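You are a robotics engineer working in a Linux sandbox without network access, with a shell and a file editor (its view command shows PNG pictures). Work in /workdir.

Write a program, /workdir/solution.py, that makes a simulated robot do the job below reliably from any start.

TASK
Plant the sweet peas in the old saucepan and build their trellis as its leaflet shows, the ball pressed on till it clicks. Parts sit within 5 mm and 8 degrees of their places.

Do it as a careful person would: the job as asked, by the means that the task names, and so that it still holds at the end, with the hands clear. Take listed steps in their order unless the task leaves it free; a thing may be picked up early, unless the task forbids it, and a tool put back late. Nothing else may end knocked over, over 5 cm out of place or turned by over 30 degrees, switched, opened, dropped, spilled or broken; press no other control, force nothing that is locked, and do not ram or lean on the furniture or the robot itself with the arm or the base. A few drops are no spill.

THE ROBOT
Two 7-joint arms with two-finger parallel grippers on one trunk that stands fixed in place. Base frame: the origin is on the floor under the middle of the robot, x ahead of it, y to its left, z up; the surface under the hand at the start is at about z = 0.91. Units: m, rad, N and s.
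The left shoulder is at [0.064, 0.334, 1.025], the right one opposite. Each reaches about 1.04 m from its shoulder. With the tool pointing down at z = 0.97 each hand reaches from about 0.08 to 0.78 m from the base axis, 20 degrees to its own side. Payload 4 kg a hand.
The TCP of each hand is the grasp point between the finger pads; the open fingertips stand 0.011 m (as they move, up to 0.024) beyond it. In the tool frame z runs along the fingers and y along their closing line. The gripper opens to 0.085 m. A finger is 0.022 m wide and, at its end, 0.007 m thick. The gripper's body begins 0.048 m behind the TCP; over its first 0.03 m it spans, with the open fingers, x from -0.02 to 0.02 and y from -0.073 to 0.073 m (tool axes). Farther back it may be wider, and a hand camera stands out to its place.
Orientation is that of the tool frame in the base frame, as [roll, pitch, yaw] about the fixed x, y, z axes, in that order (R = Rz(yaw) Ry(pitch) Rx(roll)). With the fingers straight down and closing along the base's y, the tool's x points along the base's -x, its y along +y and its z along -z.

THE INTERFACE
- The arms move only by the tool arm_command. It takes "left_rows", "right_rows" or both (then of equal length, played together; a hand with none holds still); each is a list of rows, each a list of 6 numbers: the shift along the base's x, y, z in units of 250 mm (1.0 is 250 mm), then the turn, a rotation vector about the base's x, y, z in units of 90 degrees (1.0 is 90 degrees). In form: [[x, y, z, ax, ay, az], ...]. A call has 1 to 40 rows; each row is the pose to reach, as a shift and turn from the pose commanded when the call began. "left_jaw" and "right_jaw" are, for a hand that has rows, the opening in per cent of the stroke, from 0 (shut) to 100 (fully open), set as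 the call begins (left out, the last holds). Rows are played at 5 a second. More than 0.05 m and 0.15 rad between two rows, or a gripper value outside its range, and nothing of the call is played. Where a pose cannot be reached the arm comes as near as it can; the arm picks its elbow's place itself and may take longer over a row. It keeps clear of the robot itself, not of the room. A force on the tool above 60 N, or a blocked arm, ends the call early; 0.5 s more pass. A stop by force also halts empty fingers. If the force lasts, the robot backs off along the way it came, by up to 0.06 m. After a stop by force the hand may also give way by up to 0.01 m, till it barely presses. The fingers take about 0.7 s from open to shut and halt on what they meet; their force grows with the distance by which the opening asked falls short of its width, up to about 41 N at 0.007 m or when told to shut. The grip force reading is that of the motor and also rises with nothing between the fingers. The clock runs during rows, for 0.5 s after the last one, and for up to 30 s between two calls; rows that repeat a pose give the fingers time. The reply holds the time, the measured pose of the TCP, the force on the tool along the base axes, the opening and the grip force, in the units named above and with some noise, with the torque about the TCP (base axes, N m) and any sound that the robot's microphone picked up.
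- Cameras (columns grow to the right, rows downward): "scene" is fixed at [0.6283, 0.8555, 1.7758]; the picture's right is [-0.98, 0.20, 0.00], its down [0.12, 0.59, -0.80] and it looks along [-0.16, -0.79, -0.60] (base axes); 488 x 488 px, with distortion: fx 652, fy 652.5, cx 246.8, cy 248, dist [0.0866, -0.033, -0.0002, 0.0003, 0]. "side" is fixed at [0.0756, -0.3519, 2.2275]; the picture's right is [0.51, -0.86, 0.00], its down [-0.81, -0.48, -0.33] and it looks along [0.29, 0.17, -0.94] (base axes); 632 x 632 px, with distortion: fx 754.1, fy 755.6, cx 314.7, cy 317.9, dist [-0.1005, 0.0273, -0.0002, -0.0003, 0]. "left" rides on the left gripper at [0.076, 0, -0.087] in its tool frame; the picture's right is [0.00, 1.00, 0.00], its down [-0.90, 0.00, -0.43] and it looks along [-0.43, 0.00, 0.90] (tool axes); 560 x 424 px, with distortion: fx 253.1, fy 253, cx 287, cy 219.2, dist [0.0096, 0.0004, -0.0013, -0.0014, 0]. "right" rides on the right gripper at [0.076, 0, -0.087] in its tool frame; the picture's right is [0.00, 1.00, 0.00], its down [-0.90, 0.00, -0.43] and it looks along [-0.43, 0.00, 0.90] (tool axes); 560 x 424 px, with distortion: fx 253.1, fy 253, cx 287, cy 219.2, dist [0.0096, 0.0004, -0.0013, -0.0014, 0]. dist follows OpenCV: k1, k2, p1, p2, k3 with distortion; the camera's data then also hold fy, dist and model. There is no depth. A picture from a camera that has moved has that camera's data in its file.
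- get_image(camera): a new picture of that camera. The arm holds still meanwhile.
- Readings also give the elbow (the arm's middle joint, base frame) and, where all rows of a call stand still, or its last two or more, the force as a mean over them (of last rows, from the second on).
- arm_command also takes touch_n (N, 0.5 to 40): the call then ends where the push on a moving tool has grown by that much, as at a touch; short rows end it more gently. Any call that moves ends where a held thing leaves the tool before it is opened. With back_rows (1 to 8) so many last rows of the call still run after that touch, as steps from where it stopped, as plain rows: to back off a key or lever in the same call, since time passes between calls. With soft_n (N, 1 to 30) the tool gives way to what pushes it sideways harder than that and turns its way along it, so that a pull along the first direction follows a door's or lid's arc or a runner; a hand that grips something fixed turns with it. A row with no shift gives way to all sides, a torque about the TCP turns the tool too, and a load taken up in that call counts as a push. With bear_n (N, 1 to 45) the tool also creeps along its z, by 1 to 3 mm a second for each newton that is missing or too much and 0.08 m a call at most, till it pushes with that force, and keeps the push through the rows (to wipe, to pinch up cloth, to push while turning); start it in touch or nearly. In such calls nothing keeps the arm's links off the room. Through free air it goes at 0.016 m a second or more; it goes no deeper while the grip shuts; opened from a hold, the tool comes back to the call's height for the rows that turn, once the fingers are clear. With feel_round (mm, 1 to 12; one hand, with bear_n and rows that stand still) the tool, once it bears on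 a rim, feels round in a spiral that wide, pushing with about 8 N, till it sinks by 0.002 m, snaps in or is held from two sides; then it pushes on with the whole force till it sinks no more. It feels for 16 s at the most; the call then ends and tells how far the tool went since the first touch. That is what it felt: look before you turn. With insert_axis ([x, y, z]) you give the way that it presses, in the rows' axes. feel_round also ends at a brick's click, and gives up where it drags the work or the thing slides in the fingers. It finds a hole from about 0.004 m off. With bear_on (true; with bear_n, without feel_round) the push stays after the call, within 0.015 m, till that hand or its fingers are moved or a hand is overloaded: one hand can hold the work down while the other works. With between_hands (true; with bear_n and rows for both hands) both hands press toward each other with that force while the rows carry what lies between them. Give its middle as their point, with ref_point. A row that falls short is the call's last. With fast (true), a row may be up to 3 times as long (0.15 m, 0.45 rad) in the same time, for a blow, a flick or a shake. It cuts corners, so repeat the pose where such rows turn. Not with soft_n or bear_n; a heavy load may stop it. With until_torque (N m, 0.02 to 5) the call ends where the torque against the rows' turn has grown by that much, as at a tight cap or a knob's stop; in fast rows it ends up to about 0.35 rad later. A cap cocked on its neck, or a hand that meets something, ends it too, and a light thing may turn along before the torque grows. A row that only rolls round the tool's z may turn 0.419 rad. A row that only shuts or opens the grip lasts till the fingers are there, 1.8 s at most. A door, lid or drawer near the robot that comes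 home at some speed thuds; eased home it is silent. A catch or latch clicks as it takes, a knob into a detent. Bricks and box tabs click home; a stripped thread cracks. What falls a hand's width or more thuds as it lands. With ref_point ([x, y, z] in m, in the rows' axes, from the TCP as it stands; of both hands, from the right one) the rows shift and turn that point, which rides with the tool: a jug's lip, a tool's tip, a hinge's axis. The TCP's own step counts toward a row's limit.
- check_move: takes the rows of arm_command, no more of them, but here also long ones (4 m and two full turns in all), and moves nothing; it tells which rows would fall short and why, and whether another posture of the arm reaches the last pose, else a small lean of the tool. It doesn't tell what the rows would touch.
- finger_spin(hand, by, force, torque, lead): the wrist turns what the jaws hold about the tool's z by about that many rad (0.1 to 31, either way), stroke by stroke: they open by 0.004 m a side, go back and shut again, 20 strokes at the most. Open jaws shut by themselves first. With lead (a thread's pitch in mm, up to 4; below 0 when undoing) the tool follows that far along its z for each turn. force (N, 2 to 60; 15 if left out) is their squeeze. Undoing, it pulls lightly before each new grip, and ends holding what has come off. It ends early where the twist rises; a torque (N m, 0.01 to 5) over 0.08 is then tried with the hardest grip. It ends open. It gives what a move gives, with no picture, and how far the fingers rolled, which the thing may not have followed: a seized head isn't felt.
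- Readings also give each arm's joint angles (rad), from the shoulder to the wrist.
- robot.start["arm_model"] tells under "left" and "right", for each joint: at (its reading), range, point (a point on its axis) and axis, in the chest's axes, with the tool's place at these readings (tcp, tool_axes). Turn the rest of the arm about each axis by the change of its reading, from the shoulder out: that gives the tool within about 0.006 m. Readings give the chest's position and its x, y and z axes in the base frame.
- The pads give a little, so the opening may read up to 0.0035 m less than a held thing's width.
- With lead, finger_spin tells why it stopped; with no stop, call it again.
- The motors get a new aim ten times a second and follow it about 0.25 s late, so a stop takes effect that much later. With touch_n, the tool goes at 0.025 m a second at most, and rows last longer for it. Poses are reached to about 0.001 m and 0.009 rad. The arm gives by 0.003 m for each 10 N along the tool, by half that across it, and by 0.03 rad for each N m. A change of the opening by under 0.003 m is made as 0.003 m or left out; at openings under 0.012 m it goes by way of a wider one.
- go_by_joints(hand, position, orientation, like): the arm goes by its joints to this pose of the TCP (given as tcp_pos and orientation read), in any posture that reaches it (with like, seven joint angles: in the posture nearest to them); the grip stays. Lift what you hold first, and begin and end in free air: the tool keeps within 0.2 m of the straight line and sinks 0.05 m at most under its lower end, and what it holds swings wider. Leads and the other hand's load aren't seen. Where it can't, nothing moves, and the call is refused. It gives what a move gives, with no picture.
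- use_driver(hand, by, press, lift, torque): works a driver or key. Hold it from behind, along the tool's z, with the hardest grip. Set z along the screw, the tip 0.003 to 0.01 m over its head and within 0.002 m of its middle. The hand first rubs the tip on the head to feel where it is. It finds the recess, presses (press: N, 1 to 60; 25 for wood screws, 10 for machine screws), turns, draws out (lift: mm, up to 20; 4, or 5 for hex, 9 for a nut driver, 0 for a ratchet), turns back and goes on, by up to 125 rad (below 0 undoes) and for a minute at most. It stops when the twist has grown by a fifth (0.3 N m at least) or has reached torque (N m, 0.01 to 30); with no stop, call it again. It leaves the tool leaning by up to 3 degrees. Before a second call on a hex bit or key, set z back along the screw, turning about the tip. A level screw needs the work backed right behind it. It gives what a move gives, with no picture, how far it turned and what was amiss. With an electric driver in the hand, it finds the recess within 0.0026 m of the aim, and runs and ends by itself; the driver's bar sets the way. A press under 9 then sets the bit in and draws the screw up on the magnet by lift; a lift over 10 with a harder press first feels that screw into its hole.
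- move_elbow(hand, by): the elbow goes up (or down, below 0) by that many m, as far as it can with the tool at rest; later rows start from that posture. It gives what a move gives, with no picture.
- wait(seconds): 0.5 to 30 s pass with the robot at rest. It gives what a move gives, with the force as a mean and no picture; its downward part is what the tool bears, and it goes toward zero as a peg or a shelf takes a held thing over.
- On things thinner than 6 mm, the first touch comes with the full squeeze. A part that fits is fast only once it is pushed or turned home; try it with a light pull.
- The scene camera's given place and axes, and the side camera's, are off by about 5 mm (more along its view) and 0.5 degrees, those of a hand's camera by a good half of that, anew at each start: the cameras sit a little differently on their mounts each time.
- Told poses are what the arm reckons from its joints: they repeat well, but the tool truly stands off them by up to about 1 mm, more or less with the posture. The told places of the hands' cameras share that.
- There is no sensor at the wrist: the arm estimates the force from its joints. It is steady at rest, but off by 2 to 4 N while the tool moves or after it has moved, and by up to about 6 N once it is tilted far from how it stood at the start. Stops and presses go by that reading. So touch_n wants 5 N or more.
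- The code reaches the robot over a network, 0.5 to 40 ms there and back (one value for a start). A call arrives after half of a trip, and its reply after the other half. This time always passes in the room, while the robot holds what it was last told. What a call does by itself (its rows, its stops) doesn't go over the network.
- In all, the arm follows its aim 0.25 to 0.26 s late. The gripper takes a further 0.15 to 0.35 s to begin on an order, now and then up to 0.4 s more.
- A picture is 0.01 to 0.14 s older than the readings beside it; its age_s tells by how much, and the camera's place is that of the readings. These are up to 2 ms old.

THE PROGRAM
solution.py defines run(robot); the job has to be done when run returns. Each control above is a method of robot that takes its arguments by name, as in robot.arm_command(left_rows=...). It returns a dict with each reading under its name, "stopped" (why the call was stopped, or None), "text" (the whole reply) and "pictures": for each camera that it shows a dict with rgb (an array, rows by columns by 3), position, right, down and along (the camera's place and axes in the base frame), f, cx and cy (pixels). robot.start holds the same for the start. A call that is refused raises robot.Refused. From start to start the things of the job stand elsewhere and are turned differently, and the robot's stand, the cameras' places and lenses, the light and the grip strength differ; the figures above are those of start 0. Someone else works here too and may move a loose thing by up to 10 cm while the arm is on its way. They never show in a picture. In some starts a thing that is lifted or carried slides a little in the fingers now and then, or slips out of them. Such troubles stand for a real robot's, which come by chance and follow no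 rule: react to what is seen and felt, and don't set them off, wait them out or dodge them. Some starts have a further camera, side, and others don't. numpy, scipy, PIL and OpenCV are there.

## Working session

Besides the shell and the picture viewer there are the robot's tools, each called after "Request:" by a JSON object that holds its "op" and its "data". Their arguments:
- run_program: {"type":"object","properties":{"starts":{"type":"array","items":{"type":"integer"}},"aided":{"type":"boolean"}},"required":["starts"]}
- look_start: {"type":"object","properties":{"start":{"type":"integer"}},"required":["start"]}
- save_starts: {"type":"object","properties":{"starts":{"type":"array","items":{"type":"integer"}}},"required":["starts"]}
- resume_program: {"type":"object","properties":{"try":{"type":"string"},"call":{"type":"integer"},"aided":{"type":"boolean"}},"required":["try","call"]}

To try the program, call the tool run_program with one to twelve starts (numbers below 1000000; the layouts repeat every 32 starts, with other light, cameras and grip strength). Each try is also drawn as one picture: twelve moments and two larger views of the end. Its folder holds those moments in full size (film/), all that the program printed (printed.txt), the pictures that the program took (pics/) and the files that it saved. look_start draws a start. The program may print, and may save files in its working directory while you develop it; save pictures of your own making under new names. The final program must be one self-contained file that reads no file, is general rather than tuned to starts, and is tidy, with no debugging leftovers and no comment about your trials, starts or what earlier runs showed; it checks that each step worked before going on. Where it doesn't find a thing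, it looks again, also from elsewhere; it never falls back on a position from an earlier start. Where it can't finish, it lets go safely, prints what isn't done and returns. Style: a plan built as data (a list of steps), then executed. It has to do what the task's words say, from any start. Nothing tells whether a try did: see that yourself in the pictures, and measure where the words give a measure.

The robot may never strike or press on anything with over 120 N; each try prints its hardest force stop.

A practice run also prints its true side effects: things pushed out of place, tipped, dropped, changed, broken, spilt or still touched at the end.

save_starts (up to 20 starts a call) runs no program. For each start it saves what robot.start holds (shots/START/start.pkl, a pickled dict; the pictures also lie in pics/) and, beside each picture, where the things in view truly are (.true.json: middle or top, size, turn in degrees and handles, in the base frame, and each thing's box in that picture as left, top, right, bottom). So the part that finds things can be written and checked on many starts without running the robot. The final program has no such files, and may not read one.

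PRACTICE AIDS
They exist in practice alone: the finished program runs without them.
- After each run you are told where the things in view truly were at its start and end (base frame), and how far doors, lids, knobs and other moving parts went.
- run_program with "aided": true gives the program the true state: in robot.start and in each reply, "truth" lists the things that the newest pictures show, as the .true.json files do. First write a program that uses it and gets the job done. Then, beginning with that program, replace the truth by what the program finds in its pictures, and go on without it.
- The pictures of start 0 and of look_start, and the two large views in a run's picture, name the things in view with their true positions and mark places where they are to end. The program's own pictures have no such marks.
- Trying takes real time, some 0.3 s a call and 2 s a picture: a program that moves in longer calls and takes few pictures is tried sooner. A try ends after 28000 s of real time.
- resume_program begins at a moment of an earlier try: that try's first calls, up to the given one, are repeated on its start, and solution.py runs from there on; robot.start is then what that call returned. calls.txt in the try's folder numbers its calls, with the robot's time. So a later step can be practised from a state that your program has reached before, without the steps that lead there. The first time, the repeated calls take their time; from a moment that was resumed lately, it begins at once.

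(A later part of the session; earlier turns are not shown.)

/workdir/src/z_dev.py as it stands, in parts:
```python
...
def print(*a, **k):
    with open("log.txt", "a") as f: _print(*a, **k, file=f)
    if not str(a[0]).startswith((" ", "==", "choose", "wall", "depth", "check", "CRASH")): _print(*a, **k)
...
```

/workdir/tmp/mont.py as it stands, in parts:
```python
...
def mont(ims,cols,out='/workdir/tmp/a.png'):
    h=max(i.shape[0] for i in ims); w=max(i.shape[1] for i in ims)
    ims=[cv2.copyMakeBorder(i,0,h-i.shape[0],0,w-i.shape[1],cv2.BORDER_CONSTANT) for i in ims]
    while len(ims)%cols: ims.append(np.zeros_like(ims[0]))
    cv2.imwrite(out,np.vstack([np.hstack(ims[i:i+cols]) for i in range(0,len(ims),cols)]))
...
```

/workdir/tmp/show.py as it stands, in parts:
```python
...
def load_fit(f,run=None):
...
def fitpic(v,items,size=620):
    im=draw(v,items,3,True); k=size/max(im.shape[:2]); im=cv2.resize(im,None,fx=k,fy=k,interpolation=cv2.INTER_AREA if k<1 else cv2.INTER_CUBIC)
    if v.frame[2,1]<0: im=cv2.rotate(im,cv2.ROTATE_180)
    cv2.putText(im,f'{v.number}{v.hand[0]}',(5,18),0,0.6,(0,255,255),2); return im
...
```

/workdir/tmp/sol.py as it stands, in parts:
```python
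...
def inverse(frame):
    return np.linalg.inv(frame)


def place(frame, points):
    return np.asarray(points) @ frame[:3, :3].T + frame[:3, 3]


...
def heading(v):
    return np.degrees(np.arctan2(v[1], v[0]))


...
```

Request:
{"op": "run_program", "data": {"starts": [32,33,35,37,38,39,42,44,45,46,47,36], "aided": true}}

```text
start 32: the program ran to its end; ended at 539 s after 375 calls; force stops 0; side effects: none; picture: runs/024_start32/film.png
truly, at the start (base frame, m): old red saucepan middle [0.496, -0.034, 0.962], turned -85.0 degrees; white trellis hoop middle [0.315, -0.343, 0.918], turned 177.0 degrees; sweet pea seedling middle [0.304, -0.021, 0.951], turned -93.0 degrees; blue trellis hoop middle [0.561, 0.131, 0.918], turned -73.0 degrees; sweet pea seedling middle [0.334, -0.111, 0.951], turned -55.0 degrees; beaded cane middle [0.477, -0.391, 1.06], turned -77.0 degrees; sweet pea label middle [0.487, -0.44, 0.962], turned -78.0 degrees; sweet pea seedling middle [0.33, -0.203, 0.951], turned -175.0 degrees; beaded cane middle [0.466, -0.342, 1.06], turned -77.0 degrees; beaded cane middle [0.455, -0.293, 1.06], turned -77.0 degrees; green trellis dome middle [0.34, 0.119, 0.948], turned -83.0 degrees; yellow ball finial middle [0.265, -0.224, 0.925], turned -154.0 degrees; cane rack middle [0.471, -0.366, 0.93], turned -78.0 degrees; trellis leaflet middle [0.766, -0.06, 1.043], turned -90.0 degrees; small pink saucer middle [0.602, 0.33, 0.919], turned -90.0 degrees
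truly, at the end (base frame, m): old red saucepan middle [0.496, -0.034, 0.962], turned -85.0 degrees; white trellis hoop middle [0.504, -0.099, 1.156], turned -85.0 degrees; sweet pea seedling middle [0.463, -0.104, 0.991], turned -115.0 degrees; blue trellis hoop middle [0.504, -0.1, 1.083], turned -85.0 degrees; sweet pea seedling middle [0.519, -0.063, 0.991], turned -57.0 degrees; beaded cane middle [0.474, -0.158, 1.07], turned -41.0 degrees; sweet pea label middle [0.441, -0.14, 0.998], turned -87.0 degrees; sweet pea seedling middle [0.524, -0.133, 0.991], turned -168.0 degrees; beaded cane middle [0.465, -0.047, 1.07], turned -24.0 degrees; beaded cane middle [0.565, -0.094, 1.07], turned -40.0 degrees; green trellis dome middle [0.517, -0.098, 1.237], turned -85.0 degrees; yellow ball finial middle [0.501, -0.099, 1.283], turned -166.0 degrees
All steps are done.

start 33: the program ran to its end; ended at 564 s after 389 calls; force stops 0; side effects: none; picture: runs/024_start33/film.png
truly, at the start (base frame, m): old red saucepan middle [0.509, -0.08, 0.962], turned -91.0 degrees; white trellis hoop middle [0.411, -0.407, 0.918], turned 79.0 degrees; sweet pea seedling middle [0.357, -0.07, 0.951], turned -90.0 degrees; blue trellis hoop middle [0.629, 0.061, 0.918], turned -92.0 degrees; sweet pea seedling middle [0.338, -0.134, 0.951], turned -82.0 degrees; beaded cane middle [0.569, -0.445, 1.06], turned -87.0 degrees; sweet pea label middle [0.572, -0.494, 0.962], turned -87.0 degrees; sweet pea seedling middle [0.362, -0.271, 0.951], turned -3.0 degrees; beaded cane middle [0.566, -0.395, 1.06], turned -87.0 degrees; beaded cane middle [0.564, -0.345, 1.06], turned -87.0 degrees; green trellis dome middle [0.472, 0.115, 0.948], turned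 -86.0 degrees; yellow ball finial middle [0.455, -0.285, 0.925], turned 39.0 degrees; trellis leaflet middle [0.816, -0.11, 1.043], turned -90.0 degrees; small pink saucer middle [0.652, 0.28, 0.919], turned -90.0 degrees
truly, at the end (base frame, m): old red saucepan middle [0.509, -0.08, 0.962], turned -91.0 degrees; white trellis hoop middle [0.508, -0.148, 1.156], turned 150.0 degrees; sweet pea seedling middle [0.529, -0.109, 0.991], turned -113.0 degrees; blue trellis hoop middle [0.505, -0.149, 1.083], turned 150.0 degrees; sweet pea seedling middle [0.529, -0.18, 0.991], turned -110.0 degrees; beaded cane middle [0.476, -0.201, 1.07], turned -60.0 degrees; sweet pea label middle [0.444, -0.18, 0.997], turned -92.0 degrees; sweet pea seedling middle [0.468, -0.145, 0.991], turned 8.0 degrees; beaded cane middle [0.477, -0.09, 1.07], turned -29.0 degrees; beaded cane middle [0.573, -0.146, 1.07], turned -60.0 degrees; green trellis dome middle [0.524, -0.145, 1.237], turned -91.0 degrees; yellow ball finial middle [0.508, -0.145, 1.283], turned -174.0 degrees; trellis leaflet middle [0.816, -0.11, 1.043], turned -90.0 degrees
All steps are done.

start 35: the program ran to its end; ended at 885 s after 617 calls; force stops 0; side effects: none; picture: runs/024_start35/film.png
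truly, at the start (base frame, m): old red saucepan middle [0.502, -0.125, 0.962], turned -90.0 degrees; white trellis hoop middle [0.422, -0.47, 0.918], turned -4.0 degrees; sweet pea seedling middle [0.351, -0.118, 0.951], turned -86.0 degrees; blue trellis hoop middle [0.61, -0.015, 0.918], turned -85.0 degrees; sweet pea seedling middle [0.327, -0.217, 0.951], turned -157.0 degrees; beaded cane middle [0.592, -0.47, 1.06], turned -69.0 degrees; sweet pea label middle [0.61, -0.516, 0.962], turned -69.0 degrees; sweet pea seedling middle [0.36, -0.3, 0.951], turned -1.0 degrees; beaded cane middle [0.575, -0.423, 1.06], turned -69.0 degrees; beaded cane middle [0.557, -0.376, 1.06], turned -69.0 degrees; green trellis dome middle [0.447, 0.062, 0.948], turned -81.0 degrees; yellow ball finial middle [0.471, -0.323, 0.925], turned -20.0 degrees; cane rack middle [0.583, -0.446, 0.93], turned -69.0 degrees
truly, at the end (base frame, m): old red saucepan middle [0.582, -0.171, 0.962], turned -120.0 degrees; white trellis hoop middle [0.548, -0.229, 1.156], turned 119.0 degrees; sweet pea seedling middle [0.585, -0.21, 0.991], turned -143.0 degrees; blue trellis hoop middle [0.551, -0.229, 1.083], turned -121.0 degrees; sweet pea seedling middle [0.55, -0.268, 0.991], turned 141.0 degrees; beaded cane middle [0.495, -0.259, 1.07], turned -61.0 degrees; sweet pea label middle [0.477, -0.227, 0.997], turned -120.0 degrees; sweet pea seedling middle [0.516, -0.208, 0.991], turned -24.0 degrees; beaded cane middle [0.551, -0.164, 1.07], turned -63.0 degrees; beaded cane middle [0.605, -0.26, 1.07], turned -65.0 degrees; green trellis dome middle [0.511, -0.221, 1.127], turned -111.0 degrees; yellow ball finial middle [0.471, -0.323, 0.925], turned -20.0 degrees; small pink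 saucer middle [0.652, 0.23, 0.919], turned -90.0 degrees; cane rack middle [0.581, -0.445, 0.93], turned -69.0 degrees
The dome is not where it was; looking for it.
Step 'set the dome on the canes': the dome has slid in the fingers.
Step 'set the dome on the canes': the dome has slid in the fingers.
Step 'set the dome on the canes': the dome has slid in the fingers.
Step 'set the dome on the canes': the dome has slid in the fingers.
Step 'set the dome on the canes': the dome has slid in the fingers.
Step 'set the dome on the canes': not found: dome.
Step 'set the dome on the canes': not found: dome.
One look is left out: the left arm was stopped (left hand): the held thing left the tool; the commanded pose is now the measured one.
Step 'set the dome on the canes': not found: dome.
Step 'set the dome on the canes': not found: dome.
Step 'set the dome on the canes': not found: dome.
Step 'set the dome on the canes': not found: dome.
Step 'set the dome on the canes': not found: dome.
Giving up: step 'set the dome on the canes' keeps failing.
Not done: set the dome on the canes; press on the ball.

start 37: the program ran to its end; ended at 564 s after 393 calls; force stops 0; side effects: none; picture: runs/024_start37/film.png
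truly, at the start (base frame, m): old red saucepan middle [0.452, -0.025, 0.962], turned -90.0 degrees; white trellis hoop middle [0.312, -0.413, 0.918], turned 140.0 degrees; sweet pea seedling middle [0.317, -0.019, 0.951], turned -56.0 degrees; blue trellis hoop middle [0.545, 0.13, 0.918], turned -92.0 degrees; sweet pea seedling middle [0.433, -0.223, 0.951], turned -115.0 degrees; beaded cane middle [0.544, -0.367, 1.06], turned -97.0 degrees; sweet pea label middle [0.538, -0.417, 0.962], turned -97.0 degrees; sweet pea seedling middle [0.279, -0.164, 0.951], turned 176.0 degrees; beaded cane middle [0.55, -0.318, 1.06], turned -97.0 degrees; beaded cane middle [0.556, -0.268, 1.06], turned -97.0 degrees; green trellis dome middle [0.338, 0.099, 0.948], turned -89.0 degrees; yellow ball finial middle [0.453, -0.29, 0.925], turned -161.0 degrees; cane rack middle [0.547, -0.343, 0.93], turned -97.0 degrees; trellis leaflet middle [0.766, -0.06, 1.043], turned -90.0 degrees; small pink saucer middle [0.602, 0.33, 0.919], turned -90.0 degrees; bare succulent middle [0.722, 0.27, 0.945], turned -90.0 degrees
truly, at the end (base frame, m): old red saucepan middle [0.452, -0.025, 0.962], turned -90.0 degrees; white trellis hoop middle [0.454, -0.09, 1.156], turned -90.0 degrees; sweet pea seedling middle [0.471, -0.126, 0.991], turned -78.0 degrees; blue trellis hoop middle [0.455, -0.091, 1.083], turned -89.0 degrees; sweet pea seedling middle [0.471, -0.054, 0.991], turned -93.0 degrees; beaded cane middle [0.42, -0.145, 1.07], turned -76.0 degrees; sweet pea label middle [0.388, -0.126, 0.997], turned -89.0 degrees; sweet pea seedling middle [0.411, -0.09, 0.991], turned 172.0 degrees; beaded cane middle [0.42, -0.035, 1.07], turned -60.0 degrees; beaded cane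 middle [0.516, -0.09, 1.07], turned -77.0 degrees; green trellis dome middle [0.445, -0.104, 1.237], turned 150.0 degrees; yellow ball finial middle [0.453, -0.09, 1.283], turned -119.0 degrees
All steps are done.

start 38: the program ran to its end; ended at 388 s after 342 calls; force stops 0; side effects: none; picture: runs/024_start38/film.png
truly, at the start (base frame, m): old red saucepan middle [0.521, -0.037, 0.962], turned -88.0 degrees; white trellis hoop middle [0.435, -0.335, 0.918], turned -87.0 degrees; sweet pea seedling middle [0.357, -0.02, 0.951], turned -90.0 degrees; blue trellis hoop middle [0.604, 0.101, 0.918], turned -105.0 degrees; sweet pea seedling middle [0.677, -0.155, 0.951], turned -80.0 degrees; beaded cane middle [0.581, -0.374, 1.06], turned -94.0 degrees; sweet pea label middle [0.578, -0.424, 0.962], turned -94.0 degrees; sweet pea seedling middle [0.382, -0.104, 0.951], turned 51.0 degrees; beaded cane middle [0.585, -0.324, 1.06], turned -94.0 degrees; beaded cane middle [0.588, -0.274, 1.06], turned -94.0 degrees; green trellis dome middle [0.428, 0.161, 0.948], turned -74.0 degrees; yellow ball finial middle [0.358, -0.451, 0.925], turned 19.0 degrees; cane rack middle [0.583, -0.349, 0.93], turned -94.0 degrees
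truly, at the end (base frame, m): old red saucepan middle [0.521, -0.037, 0.962], turned -88.0 degrees; white trellis hoop middle [0.435, -0.335, 0.918], turned -87.0 degrees; sweet pea seedling middle [0.484, -0.105, 0.991], turned -118.0 degrees; blue trellis hoop middle [0.604, 0.101, 0.918], turned -105.0 degrees; sweet pea seedling middle [0.544, -0.136, 0.991], turned -80.0 degrees; beaded cane middle [0.582, -0.374, 1.06], turned -94.0 degrees; sweet pea label middle [0.384, 0.006, 0.912], turned 133.0 degrees; sweet pea seedling middle [0.543, -0.068, 0.991], turned 41.0 degrees; beaded cane middle [0.585, -0.324, 1.06], turned -94.0 degrees; beaded cane middle [0.588, -0.274, 1.06], turned -94.0 degrees; green trellis dome middle [0.428, 0.161, 0.948], turned -74.0 degrees; yellow ball finial middle [0.358, -0.451, 0.925], turned 19.0 degrees; cane rack middle [0.583, -0.349, 0.93], turned -94.0 degrees
Step 'stand the label in its slot': the label has slid in the fingers.
Step 'stand the label in its slot': the label does not go into its place.
Step 'stand the label in its slot': the label does not go into its place.
Step 'stand the label in its slot': the label met something as it was put aside.
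Step 'stand the label in its slot': no grip fits the label.
Step 'stand the label in its slot': no grip fits the label.
Step 'stand the label in its slot': no grip fits the label.
Step 'stand the label in its slot': no grip fits the label.
Step 'stand the label in its slot': no grip fits the label.
Step 'stand the label in its slot': no grip fits the label.
Step 'stand the label in its slot': no grip fits the label.
Giving up: step 'stand the label in its slot' keeps failing.
Not done: stand the label in its slot; stand cane 1 in its ferrule; stand cane 2 in its ferrule; stand cane 3 in its ferrule; slide on the blue hoop; slide on the white hoop; set the dome on the canes; press on the ball.

start 39: the program ran to its end; ended at 604 s after 415 calls; force stops 0; side effects: none; picture: runs/024_start39/film.png
truly, at the start (base frame, m): old red saucepan middle [0.452, -0.075, 0.962], turned -90.0 degrees; white trellis hoop middle [0.37, -0.473, 0.918], turned -152.0 degrees; sweet pea seedling middle [0.262, -0.102, 0.951], turned 3.0 degrees; blue trellis hoop middle [0.533, 0.095, 0.918], turned -93.0 degrees; sweet pea seedling middle [0.318, -0.198, 0.951], turned 66.0 degrees; beaded cane middle [0.543, -0.433, 1.06], turned -102.0 degrees; sweet pea label middle [0.532, -0.481, 0.962], turned -102.0 degrees; sweet pea seedling middle [0.445, -0.326, 0.951], turned -46.0 degrees; beaded cane middle [0.553, -0.384, 1.06], turned -102.0 degrees; beaded cane middle [0.564, -0.335, 1.06], turned -102.0 degrees; green trellis dome middle [0.365, 0.106, 0.948], turned -103.0 degrees; yellow ball finial middle [0.581, -0.119, 0.925], turned 66.0 degrees; trellis leaflet middle [0.766, -0.11, 1.043], turned -90.0 degrees; cane rack middle [0.548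, -0.408, 0.93], turned -102.0 degrees; small pink saucer middle [0.602, 0.28, 0.919], turned -90.0 degrees; bare succulent middle [0.722, 0.22, 0.945], turned -90.0 degrees
truly, at the end (base frame, m): old red saucepan middle [0.452, -0.075, 0.962], turned -90.0 degrees; white trellis hoop middle [0.454, -0.14, 1.156], turned -91.0 degrees; sweet pea seedling middle [0.413, -0.14, 0.991], turned -15.0 degrees; blue trellis hoop middle [0.455, -0.141, 1.083], turned -91.0 degrees; sweet pea seedling middle [0.473, -0.106, 0.991], turned 44.0 degrees; beaded cane middle [0.42, -0.195, 1.07], turned -62.0 degrees; sweet pea label middle [0.388, -0.176, 0.998], turned -90.0 degrees; sweet pea seedling middle [0.473, -0.175, 0.991], turned -31.0 degrees; beaded cane middle [0.42, -0.084, 1.07], turned -46.0 degrees; beaded cane middle [0.516, -0.141, 1.07], turned -79.0 degrees; green trellis dome middle [0.468, -0.14, 1.237], turned -91.0 degrees; yellow ball finial middle [0.452, -0.139, 1.283], turned -116.0 degrees
Step 'set the dome on the canes': the dome has slid in the fingers.
Step 'press on the ball': the ball has slid in the fingers.
All steps are done.

start 42: the program ran to its end; ended at 558 s after 386 calls; force stops 0; side effects: none; picture: runs/024_start42/film.png
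truly, at the start (base frame, m): old red saucepan middle [0.502, -0.125, 0.962], turned -90.0 degrees; white trellis hoop middle [0.414, -0.44, 0.918], turned -90.0 degrees; sweet pea seedling middle [0.652, -0.218, 0.951], turned 3.0 degrees; blue trellis hoop middle [0.612, 0.031, 0.918], turned -85.0 degrees; sweet pea seedling middle [0.346, -0.241, 0.951], turned -6.0 degrees; beaded cane middle [0.588, -0.471, 1.06], turned -102.0 degrees; sweet pea label middle [0.577, -0.52, 0.962], turned -102.0 degrees; sweet pea seedling middle [0.355, -0.327, 0.951], turned 26.0 degrees; beaded cane middle [0.598, -0.422, 1.06], turned -102.0 degrees; beaded cane middle [0.609, -0.374, 1.06], turned -102.0 degrees; green trellis dome middle [0.393, 0.021, 0.948], turned -90.0 degrees; yellow ball finial middle [0.491, -0.556, 0.925], turned 23.0 degrees
truly, at the end (base frame, m): old red saucepan middle [0.502, -0.125, 0.962], turned -90.0 degrees; white trellis hoop middle [0.501, -0.188, 1.156], turned 30.0 degrees; sweet pea seedling middle [0.523, -0.156, 0.991], turned 18.0 degrees; blue trellis hoop middle [0.505, -0.191, 1.083], turned -89.0 degrees; sweet pea seedling middle [0.522, -0.224, 0.991], turned -16.0 degrees; beaded cane middle [0.47, -0.246, 1.07], turned -105.0 degrees; sweet pea label middle [0.438, -0.226, 0.998], turned -92.0 degrees; sweet pea seedling middle [0.46, -0.191, 0.991], turned 45.0 degrees; beaded cane middle [0.47, -0.135, 1.07], turned -61.0 degrees; beaded cane middle [0.566, -0.19, 1.07], turned -90.0 degrees; green trellis dome middle [0.519, -0.191, 1.237], turned -90.0 degrees; yellow ball finial middle [0.503, -0.191, 1.283], turned 146.0 degrees
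All steps are done.

start 44: the program ran to its end; ended at 587 s after 409 calls; force stops 0; side effects: none; picture: runs/024_start44/film.png
truly, at the start (base frame, m): old red saucepan middle [0.452, -0.025, 0.962], turned -90.0 degrees; white trellis hoop middle [0.367, -0.377, 0.918], turned -83.0 degrees; sweet pea seedling middle [0.312, -0.04, 0.951], turned -112.0 degrees; blue trellis hoop middle [0.521, 0.141, 0.918], turned -69.0 degrees; sweet pea seedling middle [0.419, -0.221, 0.951], turned -100.0 degrees; beaded cane middle [0.536, -0.337, 1.06], turned -110.0 degrees; sweet pea label middle [0.519, -0.384, 0.962], turned -110.0 degrees; sweet pea seedling middle [0.283, -0.134, 0.951], turned 1.0 degrees; beaded cane middle [0.553, -0.29, 1.06], turned -110.0 degrees; beaded cane middle [0.57, -0.243, 1.06], turned -110.0 degrees; green trellis dome middle [0.34, 0.129, 0.948], turned -84.0 degrees; yellow ball finial middle [0.273, -0.224, 0.925], turned -155.0 degrees; cane rack middle [0.545, -0.314, 0.93], turned -110.0 degrees; trellis leaflet middle [0.764, -0.041, 1.043], turned -90.0 degrees; small pink saucer middle [0.602, 0.33, 0.919], turned -90.0 degrees
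truly, at the end (base frame, m): old red saucepan middle [0.452, -0.025, 0.962], turned -90.0 degrees; white trellis hoop middle [0.451, -0.092, 1.156], turned 150.0 degrees; sweet pea seedling middle [0.473, -0.126, 0.991], turned -134.0 degrees; blue trellis hoop middle [0.455, -0.09, 1.083], turned -89.0 degrees; sweet pea seedling middle [0.472, -0.053, 0.991], turned -75.0 degrees; beaded cane middle [0.42, -0.145, 1.07], turned -90.0 degrees; sweet pea label middle [0.388, -0.126, 0.997], turned -90.0 degrees; sweet pea seedling middle [0.413, -0.091, 0.991], turned 0.0 degrees; beaded cane middle [0.42, -0.034, 1.07], turned -45.0 degrees; beaded cane middle [0.516, -0.09, 1.07], turned -89.0 degrees; green trellis dome middle [0.468, -0.09, 1.237], turned -90.0 degrees; yellow ball finial middle [0.452, -0.09, 1.283], turned -171.0 degrees
The white hoop is not where it was; looking for it.
Step 'slide on the white hoop': the white hoop has slid in the fingers.
Step 'slide on the white hoop': the white hoop has slid in the fingers.
All steps are done.

start 45: the program ran to its end; ended at 552 s after 392 calls; force stops 0; side effects: none; picture: runs/024_start45/film.png
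truly, at the start (base frame, m): old red saucepan middle [0.452, -0.025, 0.962], turned -90.0 degrees; white trellis hoop middle [0.337, -0.381, 0.918], turned 130.0 degrees; sweet pea seedling middle [0.318, -0.013, 0.951], turned -100.0 degrees; blue trellis hoop middle [0.571, 0.116, 0.918], turned -92.0 degrees; sweet pea seedling middle [0.589, -0.173, 0.951], turned 146.0 degrees; beaded cane middle [0.539, -0.362, 1.06], turned -100.0 degrees; sweet pea label middle [0.53, -0.411, 0.962], turned -100.0 degrees; sweet pea seedling middle [0.336, -0.23, 0.951], turned 1.0 degrees; beaded cane middle [0.548, -0.313, 1.06], turned -100.0 degrees; beaded cane middle [0.556, -0.263, 1.06], turned -100.0 degrees; green trellis dome middle [0.392, 0.16, 0.948], turned -100.0 degrees; yellow ball finial middle [0.312, -0.137, 0.925], turned -46.0 degrees; cane rack middle [0.543, -0.337, 0.93], turned -100.0 degrees; trellis leaflet middle [0.766, -0.06, 1.043], turned -90.0 degrees; small pink saucer middle [0.602, 0.33, 0.919], turned -90.0 degrees; bare succulent middle [0.722, 0.27, 0.945], turned -90.0 degrees
truly, at the end (base frame, m): old red saucepan middle [0.452, -0.025, 0.962], turned -90.0 degrees; white trellis hoop middle [0.454, -0.09, 1.156], turned -90.0 degrees; sweet pea seedling middle [0.472, -0.054, 0.991], turned -135.0 degrees; blue trellis hoop middle [0.456, -0.09, 1.083], turned -90.0 degrees; sweet pea seedling middle [0.472, -0.122, 0.991], turned 164.0 degrees; beaded cane middle [0.42, -0.146, 1.07], turned -97.0 degrees; sweet pea label middle [0.388, -0.127, 0.998], turned -92.0 degrees; sweet pea seedling middle [0.413, -0.089, 0.991], turned 16.0 degrees; beaded cane middle [0.42, -0.035, 1.07], turned -60.0 degrees; beaded cane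 middle [0.516, -0.09, 1.07], turned -76.0 degrees; green trellis dome middle [0.444, -0.104, 1.237], turned 150.0 degrees; yellow ball finial middle [0.452, -0.09, 1.283], turned -164.0 degrees
Step 'set the dome on the canes': the dome has slid in the fingers.
All steps are done.

start 46: the program ran to its end; ended at 616 s after 416 calls; force stops 0; side effects: none; picture: runs/024_start46/film.png
truly, at the start (base frame, m): old red saucepan middle [0.452, -0.025, 0.962], turned -90.0 degrees; white trellis hoop middle [0.312, -0.383, 0.918], turned 114.0 degrees; sweet pea seedling middle [0.629, -0.166, 0.951], turned 164.0 degrees; blue trellis hoop middle [0.557, 0.108, 0.918], turned -106.0 degrees; sweet pea seedling middle [0.322, -0.08, 0.951], turned 98.0 degrees; beaded cane middle [0.477, -0.383, 1.06], turned -93.0 degrees; sweet pea label middle [0.474, -0.433, 0.962], turned -93.0 degrees; sweet pea seedling middle [0.296, -0.222, 0.951], turned 111.0 degrees; beaded cane middle [0.479, -0.333, 1.06], turned -93.0 degrees; beaded cane middle [0.481, -0.283, 1.06], turned -93.0 degrees; green trellis dome middle [0.387, 0.154, 0.948], turned -90.0 degrees; yellow ball finial middle [0.363, -0.245, 0.925], turned 38.0 degrees; cane rack middle [0.478, -0.358, 0.93], turned -93.0 degrees
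truly, at the end (base frame, m): old red saucepan middle [0.452, -0.025, 0.962], turned -90.0 degrees; white trellis hoop middle [0.454, -0.09, 1.156], turned -90.0 degrees; sweet pea seedling middle [0.472, -0.125, 0.991], turned -177.0 degrees; blue trellis hoop middle [0.457, -0.091, 1.083], turned -90.0 degrees; sweet pea seedling middle [0.471, -0.054, 0.991], turned 88.0 degrees; beaded cane middle [0.42, -0.146, 1.07], turned -59.0 degrees; sweet pea label middle [0.388, -0.126, 0.997], turned -95.0 degrees; sweet pea seedling middle [0.413, -0.092, 0.991], turned 130.0 degrees; beaded cane middle [0.42, -0.035, 1.07], turned -15.0 degrees; beaded cane middle [0.516, -0.09, 1.07], turned -55.0 degrees; green trellis dome middle [0.444, -0.104, 1.237], turned 150.0 degrees; yellow ball finial middle [0.452, -0.09, 1.283], turned -148.0 degrees
Step 'stand cane 2 in its ferrule': the cane 1 has slid in the fingers.
Step 'stand cane 2 in its ferrule': the cane 1 has slid in the fingers.
Step 'slide on the white hoop': the fingers did not close on the white hoop.
The white hoop is not where it was; looking for it.
All steps are done.

start 47: the program ran to its end; ended at 549 s after 394 calls; force stops 0; side effects: none; picture: runs/024_start47/film.png
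truly, at the start (base frame, m): old red saucepan middle [0.476, -0.077, 0.962], turned -91.0 degrees; white trellis hoop middle [0.34, -0.435, 0.918], turned -164.0 degrees; sweet pea seedling middle [0.293, -0.07, 0.951], turned -93.0 degrees; blue trellis hoop middle [0.529, 0.117, 0.918], turned -103.0 degrees; sweet pea seedling middle [0.331, -0.273, 0.951], turned -63.0 degrees; beaded cane middle [0.554, -0.423, 1.06], turned -121.0 degrees; sweet pea label middle [0.528, -0.466, 0.962], turned -121.0 degrees; sweet pea seedling middle [0.614, -0.214, 0.951], turned -168.0 degrees; beaded cane middle [0.579, -0.38, 1.06], turned -121.0 degrees; beaded cane middle [0.605, -0.337, 1.06], turned -121.0 degrees; green trellis dome middle [0.347, 0.06, 0.948], turned -95.0 degrees; yellow ball finial middle [0.265, -0.288, 0.925], turned -99.0 degrees; cane rack middle [0.567, -0.401, 0.93], turned -121.0 degrees; small pink saucer middle [0.602, 0.28, 0.919], turned -90.0 degrees
truly, at the end (base frame, m): old red saucepan middle [0.476, -0.077, 0.962], turned -91.0 degrees; white trellis hoop middle [0.477, -0.142, 1.156], turned -91.0 degrees; sweet pea seedling middle [0.433, -0.142, 0.991], turned -121.0 degrees; blue trellis hoop middle [0.478, -0.142, 1.083], turned -90.0 degrees; sweet pea seedling middle [0.494, -0.177, 0.991], turned -52.0 degrees; beaded cane middle [0.442, -0.197, 1.07], turned -106.0 degrees; sweet pea label middle [0.41, -0.178, 0.997], turned -87.0 degrees; sweet pea seedling middle [0.496, -0.11, 0.991], turned -157.0 degrees; beaded cane middle [0.444, -0.086, 1.07], turned -76.0 degrees; beaded cane middle [0.539, -0.144, 1.07], turned -91.0 degrees; green trellis dome middle [0.491, -0.142, 1.237], turned -91.0 degrees;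 yellow ball finial middle [0.475, -0.142, 1.283], turned -157.0 degrees
Step 'stand the label in its slot': the label has slid in the fingers.
All steps are done.

start 36: the program ran to its end; ended at 537 s after 383 calls; force stops 0; side effects: none; picture: runs/024_start36/film.png
truly, at the start (base frame, m): old red saucepan middle [0.502, -0.025, 0.962], turned -90.0 degrees; white trellis hoop middle [0.411, -0.374, 0.918], turned 11.0 degrees; sweet pea seedling middle [0.357, -0.02, 0.951], turned -90.0 degrees; blue trellis hoop middle [0.597, 0.168, 0.918], turned -96.0 degrees; sweet pea seedling middle [0.372, -0.154, 0.951], turned 88.0 degrees; beaded cane middle [0.586, -0.364, 1.06], turned -113.0 degrees; sweet pea label middle [0.567, -0.41, 0.962], turned -113.0 degrees; sweet pea seedling middle [0.419, -0.231, 0.951], turned 21.0 degrees; beaded cane middle [0.606, -0.318, 1.06], turned -113.0 degrees; beaded cane middle [0.625, -0.272, 1.06], turned -113.0 degrees; green trellis dome middle [0.382, 0.136, 0.948], turned -90.0 degrees; yellow ball finial middle [0.359, -0.095, 0.925], turned -4.0 degrees; cane rack middle [0.596, -0.341, 0.93], turned -113.0 degrees
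truly, at the end (base frame, m): old red saucepan middle [0.502, -0.025, 0.962], turned -90.0 degrees; white trellis hoop middle [0.501, -0.092, 1.156], turned 150.0 degrees; sweet pea seedling middle [0.523, -0.125, 0.991], turned -120.0 degrees; blue trellis hoop middle [0.504, -0.091, 1.083], turned -89.0 degrees; sweet pea seedling middle [0.523, -0.056, 0.991], turned 96.0 degrees; beaded cane middle [0.47, -0.146, 1.07], turned -91.0 degrees; sweet pea label middle [0.439, -0.126, 0.998], turned -89.0 degrees; sweet pea seedling middle [0.462, -0.091, 0.991], turned 36.0 degrees; beaded cane middle [0.47, -0.035, 1.07], turned -60.0 degrees; beaded cane middle [0.566, -0.09, 1.07], turned -91.0 degrees; green trellis dome middle [0.518, -0.09, 1.237], turned -90.0 degrees; yellow ball finial middle [0.502, -0.09, 1.283], turned -146.0 degrees
All steps are done.
```

```bash
cd /workdir; sed -n '/choose label/,$p' runs/024_start38/log.txt | grep -v "^  mates" | cut -c1-190 | head -42
```

```text
choose label right aside False leeway 0 w 0.016 tilt 44 az -5 above 0 at [ 0.578  -0.4247  0.9151]
  #134 t195 r arm jaw=35 p[ 0.4841 -0.1053  1.0604] F[-0.2  0.4  1.6] w0.0301 g0  
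  fit 138_confirm_28: ? [-0.7 -0.4 0.1|0.1 0.0 0.1] 535/658
  #140 t204 r arm touch=8 p[ 0.5624 -0.423   1.0138] F[-3.7 -0.4  0.6] w0.0301 g0  
  #141 t205 r arm jaw=0 p[ 0.562  -0.4233  1.0138] F[-4.4 -0.1  0.4] w0.0161 g29  
  #148 t221 l arm jaw=100 p[0.5564 0.0226 1.0374] F[-0.7  1.   0.8] w0.0853 g0  
  fit 151_measure_29: LABEL [0.0 0.7 -0.3|0.0 0.1 0.4] 78/135,96/142; SMALL_MARKS [-0.0 -0.2 -0.3|-0.0 0.0 -0.0] 34/38,56/58
  grip #151 moved 3.5 mytilt 2 label: err[-1.0 0.0 -1.3] true z[1.045, 1.14] tilt 3 yaw -93.0 (mine -86.1)
  fit 154_measure_30: LABEL [-0.0 0.1 0.3|0.0 0.0 0.7] 90/96,87/106; SMALL_MARKS [-0.0 -0.0 -0.0|-0.0 -0.0 0.0] 30/36,12/13
  grip #154 moved 1.4 mytilt 0 label: err[-0.4 -0.9 0.4] true z[0.995, 1.09] tilt 1 yaw -95.0 (mine -86.0)
  #156 t231 r arm touch=6 p[ 0.4445 -0.1403  1.0815] F[-2.3 -0.6  1.6] w0.0161 g28 stopped in row 10 (right hand): TOUCH 
  #157 t232 r arm touch=6 p[ 0.4446 -0.1401  1.0816] F[-2.3 -0.4  0.6] w0.0161 g29 stopped in row 5 (right hand): TOUCH 
  fit 159_measure_31: LABEL [-0.0 -0.5 0.1|-0.2 0.3 1.7] 78/83,72/86; SMALL_MARKS [-0.0 0.0 0.0|-0.0 -0.0 -0.0] 23/36,0/0
  grip #159 moved 0.7 mytilt 0 label: err[-0.4 -1.1 0.5] true z[0.983, 1.078] tilt 0 yaw -97.0 (mine -86.4)
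  fit 163_measure_32: LABEL [0.2 0.2 0.1|0.0 -0.1 1.1] 87/95,81/102; SMALL_MARKS [0.0 -0.0 0.0|-0.0 -0.0 0.0] 32/38,11/12
  grip #163 moved 0.9 mytilt 1 label: err[-0.5 -0.7 1.1] true z[0.993, 1.089] tilt 0 yaw -97.0 (mine -85.3)
  #165 t238 r arm touch=6 p[ 0.4447 -0.1395  1.0819] F[-4.1  0.9  1.6] w0.0161 g29 stopped in row 9 (right hand): TOUCH 
  #166 t239 r arm touch=6 p[ 0.4447 -0.1395  1.0818] F[-2.9  0.2  1.7] w0.0161 g29 stopped in row 4 (right hand): TOUCH 
  fit 168_measure_33: LABEL [-0.4 -1.0 0.2|-0.5 0.4 2.9] 78/85,67/88; SMALL_MARKS [-0.0 -0.0 -0.0|-0.0 0.0 0.0] 24/36,0/0
  grip #168 moved 1.2 mytilt 0 label: err[-0.3 -1.4 0.9] true z[0.983, 1.078] tilt 0 yaw -100.0 (mine -85.2)
  fit 172_measure_34: LABEL [-0.0 0.0 0.2|0.0 0.2 1.8] 76/92,81/105; SMALL_MARKS [-0.1 -0.0 0.0|-0.0 -0.0 -0.0] 32/38,12/15
  grip #172 moved 1.6 mytilt 1 label: err[-0.8 -1.0 1.1] true z[0.994, 1.089] tilt 0 yaw -100.0 (mine -83.7)
  #174 t245 r arm touch=6 p[ 0.4458 -0.1382  1.0835] F[-3.9  0.3  0.8] w0.0161 g29 stopped in row 6 (right hand): TOUCH 
  #175 t246 r arm touch=6 p[ 0.446  -0.1382  1.0836] F[-4.6 -0.1  1.2] w0.0161 g29 stopped in row 4 (right hand): TOUCH 
  fit 177_measure_35: LABEL [1.7 -0.2 1.5|0.1 -0.3 0.2] 35/73,71/93; SMALL_MARKS [-0.1 0.0 0.0|0.0 0.0 -0.0] 27/36,0/0
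  grip #177 moved 2.3 mytilt 1 label: err[1.6 -1.8 3.5] true z[0.985, 1.08] tilt 0 yaw -104.0 (mine -88.2)
  fit 181_measure_36: LABEL [-0.2 0.1 -0.1|0.1 0.3 1.2] 53/91,79/105; SMALL_MARKS [-0.1 -0.1 0.1|-0.0 -0.0 0.0] 32/38,10/17
  grip #181 moved 3.0 mytilt 2 label: err[-1.1 -0.4 1.3] true z[0.994, 1.089] tilt 0 yaw -104.0 (mine -86.2)
  fit 184_measure_37: LABEL [-0.1 0.1 0.0|0.0 -0.0 0.7] 37/89,79/104; SMALL_MARKS [-0.1 -0.1 -0.0|-0.0 -0.0 0.0] 27/36,14/26
  grip #184 moved 1.9 mytilt 1 label: err[-1.3 -0.6 0.3] true z[0.993, 1.088] tilt 3 yaw -106.0 (mine -86.2)
  fit 187_measure_38: LABEL [-0.0 0.2 0.4|-0.0 -0.1 0.8] 33/93,82/107; SMALL_MARKS [0.0 -0.0 -0.0|-0.0 -0.0 -0.0] 27/37,17/30
  grip #187 moved 1.3 mytilt 1 label: err[-2.1 -0.7 -0.1] true z[0.994, 1.089] tilt 4 yaw -108.0 (mine -86.6)
  fit 190_measure_39: LABEL [0.0 0.2 0.5|-0.0 -0.0 -0.1] 48/93,88/110; SMALL_MARKS [0.0 -0.1 -0.0|-0.0 -0.0 0.0] 30/37,21/39
  grip #190 moved 8.1 mytilt 5 label: err[2.4 -1.7 -1.0] true z[0.994, 1.089] tilt 5 yaw -109.0 (mine -87.8)
Step 'stand the label in its slot': the label has slid in the fingers.
  #193 t255 r go_  p[ 0.4428 -0.1349  1.144 ] F[-3.2  0.2 -0.2] w0.0161 g29  qerr 0.13
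  #194 t255 l arm jaw=100 p[0.461  0.006  1.0378] F[ 0.3  2.5 -0.7] w0.0853 g0  
  fit 197_measure_40: LABEL [0.1 0.4 -0.1|0.0 0.0 0.3] 37/134,94/139; SMALL_MARKS [-0.0 -0.1 -0.1|0.0 0.0 0.0] 38/39,69/74
  grip #197 moved 1.9 mytilt 1 label: err[0.8 -1.1 -0.8] true z[1.045, 1.14] tilt 0 yaw -110.0 (mine -87.5)
  fit 200_measure_41: LABEL [0.2 -0.0 0.2|0.0 0.0 -0.1] 48/97,84/105; SMALL_MARKS [-0.0 0.0 0.1|-0.0 -0.0 0.0] 33/39,11/24
  grip #200 moved 1.6 mytilt 1 label: err[1.7 -2.0 -1.1] true z[0.995, 1.09] tilt 1 yaw -110.0 (mine -87.9)
  fit 203_measure_42: LABEL [0.2 0.1 0.3|0.0 -0.1 0.0] 49/94,82/106; SMALL_MARKS [-0.0 -0.0 0.0|0.0 0.0 -0.0] 33/39,10/21
```

```bash
cd /workdir; sed -n '/choose dome/,$p' runs/024_start35/log.txt | grep -v "^  mates" | cut -c1-175 | head -64
```

```text
choose dome right aside False leeway 0 w 0.007 tilt 45 az 180 above 1 at [0.4314 0.0606 0.91  ]
  #336 t462 r arm jaw=25 p[ 0.4342 -0.1553  1.2115] F[ 1.3  0.  -2.1] w0.0207 g0  
  fit 339_confirm_80: DOME [-0.1 0.0 0.0|-0.0 -0.0 -6.8] 10/339
The dome is not where it was; looking for it.
  fit 344_confirm_81: DOME [-0.0 -0.0 0.0|-0.0 -0.0 -0.0] 236/282,61/73,161/188
choose dome left aside False leeway 0 w 0.007 tilt 45 az 180 above 1 at [0.4697 0.0166 0.91  ]
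  #345 t477 l arm jaw=25 p[0.3606 0.141  1.1955] F[-1.7  0.2 -1. ] w0.0207 g0  
  fit 349_confirm_82: DOME [0.2 -1.5 -0.0|-0.0 -0.0 -0.0] 351/382
  #351 t488 l arm touch=8 p[0.437  0.0481 0.9713] F[-0.4  1.6 -2.6] w0.0207 g0  
  #352 t490 l arm jaw=0 p[0.437  0.0481 0.9714] F[-0.4  1.4 -2.5] w0.0066 g39  
  fit 355_glance_83: DOME [-1.3 -0.1 -0.4|-0.5 0.8 -0.3] 296/329
  fit 357_glance_84: DOME [-3.3 -0.7 -1.9|-0.6 2.9 -2.5] 299/329
  #359 t502 r arm jaw=100 p[ 0.284  -0.1336  1.1327] F[ 1.9  0.4 -1.3] w0.0846 g0  
  fit 362_measure_85: DOME [-0.0 -0.0 -0.1|-0.0 0.0 -0.0] 292/329,291/330; CANE [-0.4 0.8 0.0|0.1 0.2 -0.0] 0/24,68/98; CANE [0.0 -0.0 -0.0|0.0 0.0 -0.0] 0/3,0/54; CANE [-0.0 
  grip #362 moved 6.5 mytilt 3 dome: err[-2.2 0.8 1.5] true z[1.245, 1.33] tilt 3 yaw -92.0 (mine -92.1)
  fit 365_measure_86: DOME [-0.1 0.0 0.1|0.0 0.0 -0.0] 289/330,310/342; CANE [0.1 -0.2 -0.1|0.1 0.1 -0.0] 23/39,58/96; CANE [0.0 -0.0 -0.0|0.0 0.0 -0.0] 0/5,0/51; CANE [0.5 -0
  grip #365 moved 0.2 mytilt 0 dome: err[-1.4 2.6 0.5] true z[1.226, 1.303] tilt 0 yaw -94.0 (mine -93.9)
  fit 368_measure_87: DOME [-0.0 0.0 0.1|0.0 -0.0 -0.0] 290/327,303/334; CANE [0.2 -0.6 -0.1|-0.1 0.0 0.0] 24/43,59/96; CANE [0.0 0.0 0.0|0.0 0.0 0.0] 0/0,0/51; CANE [0.2 -0.0
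  grip #368 moved 0.5 mytilt 0 dome: err[-1.3 2.7 0.1] true z[1.225, 1.301] tilt 0 yaw -94.0 (mine -94.0)
  #370 t514 l arm touch=6 p[ 0.4854 -0.1528  1.2726] F[-2.3  0.8  1.7] w0.0066 g39  
  #371 t515 l arm touch=6 p[ 0.4847 -0.1529  1.2577] F[-2.2  1.6 -2.1] w0.0070 g39  
  fit 373_measure_88: DOME [-0.1 -0.0 0.1|-0.1 0.1 -0.1] 266/328,267/302; CANE [0.2 -0.8 -0.0|-0.0 -0.1 0.0] 29/66,51/96; CANE [0.0 -0.0 -0.0|0.0 0.0 -0.0] 0/4,0/51; CANE [0.1
  grip #373 moved 9.6 mytilt 5 dome: err[-4.5 2.6 3.7] true z[1.189, 1.28] tilt 5 yaw -95.0 (mine -95.4)
  fit 377_measure_89: DOME [-0.3 -0.1 -0.0|-0.1 0.1 -0.1] 276/324,323/346; CANE [0.3 -0.6 -0.0|-0.0 -0.0 0.0] 23/39,64/97; CANE [0.3 -0.3 -0.0|0.1 0.1 -0.0] 0/3,2/54; CANE [0.
  grip #377 moved 9.8 mytilt 5 dome: err[-6.7 5.9 4.1] true z[1.218, 1.31] tilt 6 yaw -99.0 (mine -99.0)
Step 'set the dome on the canes': the dome has slid in the fingers.
  fit 379_glance_90: DOME [-0.1 -1.2 0.1|-0.3 0.3 0.2] 283/329
  #381 t523 r arm jaw=100 p[ 0.3859 -0.2658  1.2288] F[ 0.8 -0.2 -3.4] w0.0846 g0  
  fit 384_measure_91: DOME [-0.1 0.0 0.1|-0.0 0.0 -0.0] 283/328,332/352; CANE [0.5 -0.7 -0.1|-0.2 0.0 -0.0] 15/33,55/92; CANE [0.1 -0.1 -0.0|0.0 0.0 -0.0] 0/0,0/58; CANE [0.7 
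  grip #384 moved 0.2 mytilt 0 dome: err[-3.0 5.4 0.1] true z[1.25, 1.327] tilt 0 yaw -97.0 (mine -97.0)
  fit 387_measure_92: DOME [-0.1 0.1 0.1|0.0 -0.0 -0.0] 287/326,304/334; CANE [0.6 -0.3 -0.1|-0.0 -0.0 -0.0] 21/45,55/92; CANE [0.2 -0.2 -0.0|0.1 0.1 -0.0] 0/0,1/59; CANE [0.6
  grip #387 moved 0.4 mytilt 1 dome: err[-1.7 5.3 -0.5] true z[1.226, 1.303] tilt 0 yaw -96.0 (mine -95.9)
  fit 390_measure_93: DOME [-0.1 0.0 0.1|-0.0 0.0 -0.0] 279/325,302/328; CANE [0.5 -0.6 -0.1|-0.1 -0.0 -0.0] 21/45,56/93; CANE [0.2 -0.2 -0.0|0.1 0.1 -0.0] 0/0,1/59; CANE [0.4
  grip #390 moved 0.5 mytilt 0 dome: err[-2.2 4.5 -0.4] true z[1.225, 1.301] tilt 0 yaw -95.0 (mine -95.5)
  #392 t534 l arm touch=6 p[ 0.4914 -0.1546  1.2708] F[-1.7  0.3  0.3] w0.0070 g39  
  #393 t535 l arm touch=6 p[ 0.491  -0.1554  1.257 ] F[-3.1  0.7 -1.3] w0.0070 g40  
  fit 395_measure_94: DOME [-0.4 -0.2 -0.1|-0.2 0.2 -0.1] 282/332,273/313; CANE [0.3 -0.5 0.1|-0.0 -0.1 -0.0] 28/60,45/93; CANE [0.2 -0.2 -0.0|0.1 0.1 -0.0] 0/0,1/59; CANE [0.
  grip #395 moved 15.0 mytilt 7 dome: err[-6.9 4.4 6.2] true z[1.185, 1.283] tilt 7 yaw -98.0 (mine -98.7)
  fit 399_measure_95: DOME [-0.4 -0.2 0.1|-0.1 0.2 -0.1] 296/336,297/328; CANE [0.1 -0.2 -0.2|-0.1 0.1 -0.0] 22/43,60/91; CANE [0.0 -0.0 -0.0|0.0 0.1 -0.0] 0/0,1/57; CANE [0.6
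  grip #399 moved 14.8 mytilt 7 dome: err[-6.7 5.1 5.9] true z[1.215, 1.312] tilt 7 yaw -98.0 (mine -98.9)
Step 'set the dome on the canes': the dome has slid in the fingers.
  fit 401_glance_96: DOME [0.3 -0.7 -0.2|-0.1 0.1 0.2] 294/334
  #402 t542 l go_  p[ 0.4899 -0.1565  1.3121] F[-2.1  1.1 -1.6] w0.0070 g39  qerr 0.06
  #403 t543 r arm jaw=100 p[ 0.3881 -0.2682  1.2289] F[ 1.   0.2 -2.4] w0.0846 g0  
  fit 406_measure_97: DOME [-0.0 0.0 0.2|0.0 -0.0 -0.0] 291/335,296/318; CANE [0.0 0.3 -0.1|0.1 0.1 0.0] 15/31,61/91; CANE [-0.0 0.0 0.0|-0.0 -0.0 0.0] 0/0,0/53; CANE [0.3 -0.
  grip #406 moved 0.9 mytilt 0 dome: err[-2.5 5.1 -0.0] true z[1.25, 1.327] tilt 0 yaw -96.0 (mine -95.9)
  fit 409_measure_98: DOME [-0.1 0.0 0.2|-0.0 0.0 -0.0] 279/329,320/343; CANE [0.4 -0.2 -0.1|-0.0 0.1 0.0] 19/44,57/88; CANE [0.0 -0.0 -0.0|0.0 0.0 -0.0] 0/0,0/55; CANE [0.7 -
  grip #409 moved 0.4 mytilt 1 dome: err[-1.6 4.0 -0.2] true z[1.225, 1.302] tilt 0 yaw -95.0 (mine -95.3)
  #411 t552 l arm touch=6 p[ 0.4899 -0.1562  1.2704] F[-1.1  2.4  1.5] w0.0070 g39  
  #412 t553 l arm touch=6 p[ 0.4901 -0.1563  1.2571] F[-1.7  1.1 -1.6] w0.0070 g39  
  fit 414_measure_99: DOME [-0.3 -0.2 -0.1|-0.2 0.2 -0.2] 278/338,287/320; CANE [0.5 -0.6 0.0|-0.1 -0.0 -0.0] 20/57,43/87; CANE [-0.0 0.0 0.0|-0.0 -0.0 0.0] 0/0,0/57; CANE [0.
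  grip #414 moved 12.3 mytilt 6 dome: err[-5.5 5.3 4.4] true z[1.187, 1.281] tilt 6 yaw -98.0 (mine -98.7)
  fit 418_measure_100: DOME [-0.4 -0.1 0.4|-0.1 0.2 -0.1] 265/339,312/344; CANE [0.1 0.1 -0.3|0.1 0.0 0.0] 18/44,63/89; CANE [0.0 0.0 0.0|0.0 0.0 0.0] 0/0,0/52; CANE [0.3 -0.4
  grip #418 moved 12.7 mytilt 6 dome: err[-6.3 5.8 5.1] true z[1.216, 1.31] tilt 6 yaw -98.0 (mine -98.6)
Step 'set the dome on the canes': the dome has slid in the fingers.
  fit 420_glance_101: DOME [0.2 -0.6 -1.3|0.2 0.2 -0.0] 268/337
  #422 t562 r arm jaw=100 p[ 0.3926 -0.2685  1.2278] F[ 2.1  0.7 -2.4] w0.0846 g0  
  fit 425_measure_102: DOME [-0.0 -0.0 0.1|-0.0 -0.0 -0.0] 284/358,306/328; CANE [0.1 0.4 -0.1|0.1 0.0 0.0] 12/30,61/89; CANE [0.0 0.0 0.0|0.0 0.0 0.0] 0/0,0/52; CANE [0.1 -0.
  grip #425 moved 0.6 mytilt 0 dome: err[-2.8 4.9 -0.7] true z[1.25, 1.326] tilt 0 yaw -96.0 (mine -95.9)
  fit 428_measure_103: DOME [-0.0 0.0 0.2|0.0 -0.0 -0.0] 280/337,314/337; CANE [0.3 -0.0 -0.2|0.0 0.0 0.0] 16/39,58/89; CANE [-0.1 0.0 0.0|-0.0 -0.0 0.0] 0/0,0/53; CANE [0.2 -
  grip #428 moved 0.6 mytilt 0 dome: err[-2.1 5.0 -0.9] true z[1.225, 1.301] tilt 0 yaw -95.0 (mine -95.5)
  #430 t571 l arm touch=6 p[ 0.4882 -0.1579  1.2719] F[-1.8  1.7 -0.8] w0.0070 g40  
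  #431 t572 l arm touch=6 p[ 0.489  -0.1579  1.2558] F[-0.9  1.8 -1.8] w0.0070 g39  
  fit 433_measure_104: DOME [0.2 0.1 0.0|-0.1 0.1 -0.1] 274/333,275/318; CANE [0.6 -0.2 0.1|-0.1 -0.1 0.0] 25/55,45/86; CANE [0.0 -0.0 -0.0|0.0 0.0 -0.0] 0/0,0/55; CANE [-0.0 
```

```bash
cd /workdir/tmp; grep -E "fit (3[0-3][0-9]|362)_measure" ../runs/024_start35/log.txt | cut -c1-290; python - <<'E'
from show import *
ims=[]
for run,n in (('024_start35',362),('024_start35',365)):
    f=glob.glob(f'/workdir/runs/{run}/fit_{n}_measure*')[0]; d=load_fit(f)
    ims+=[fitpic(v,list(zip(d['shapes'],d['after'])),470) for v in d['views']]
for run,n in (('024_start38',151),('024_start38',154),('024_start38',172),('024_start38',187)):
    f=glob.glob(f'/workdir/runs/{run}/fit_{n}_measure*')[0]; d=load_fit(f)
    ims+=[fitpic(v,[(d['shapes'][0],d['after'][0])],440) for v in d['views']]
    print([round(heading(place(inverse(d['after'][0]),v.frame[:3,3]))) for v in d['views']])
mont.mont([np.hstack([cv2.copyMakeBorder(i,0,480-i.shape[0],0,4,0) for i in ims[:4]]),np.hstack([cv2.copyMakeBorder(i,0,450-i.shape[0],0,4,0) for i in ims[4:]])],1)
E
```

```text
  fit 319_measure_74: WHITE_HOOP [-0.0 0.0 0.2|0.1 -0.0 0.1] 129/410,366/566; CANE [0.3 -0.1 0.0|-0.0 -0.0 0.0] 78/109,0/0; CANE [0.1 -0.2 0.0|-0.0 -0.0 -0.0] 76/85,5/14; CANE [0.3 0.2 -0.2|0.1 0.0 -0.0] 77/84,49/62
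  fit 322_measure_75: WHITE_HOOP [0.1 -0.0 0.3|-0.0 -0.1 0.0] 168/364,378/572; CANE [0.0 -0.1 -0.0|-0.1 0.0 0.0] 84/108,0/0; CANE [-0.0 -0.0 -0.1|0.1 -0.0 -0.0] 72/87,9/18; CANE [-0.0 -0.3 -0.1|0.0 0.0 0.0] 69/85,61/82
  fit 325_measure_76: WHITE_HOOP [-0.1 0.1 0.2|0.2 -0.1 0.1] 168/362,367/562; CANE [0.1 -0.1 -0.0|-0.1 0.1 0.0] 82/109,0/0; CANE [-0.1 -0.1 -0.1|-0.0 -0.0 -0.0] 72/86,11/18; CANE [0.3 -0.4 -0.1|0.0 -0.0 0.0] 71/85,62/85
  fit 330_measure_77: WHITE_HOOP [0.0 -0.0 0.4|0.0 -0.0 0.0] 229/281,378/563; CANE [-0.0 -0.3 -0.1|0.1 -0.1 0.0] 82/110,15/19; CANE [-0.0 0.1 -0.0|0.1 0.0 -0.0] 31/47,8/26; CANE [0.2 -0.3 -0.3|-0.0 0.0 0.0] 54/87,141/197
  fit 362_measure_85: DOME [-0.0 -0.0 -0.1|-0.0 0.0 -0.0] 292/329,291/330; CANE [-0.4 0.8 0.0|0.1 0.2 -0.0] 0/24,68/98; CANE [0.0 -0.0 -0.0|0.0 0.0 -0.0] 0/3,0/54; CANE [-0.0 -0.5 -0.0|0.3 0.1 0.0] 13/24,1/89
[86, 172]
[86, 171]
[84, 164]
[86, 158]
```

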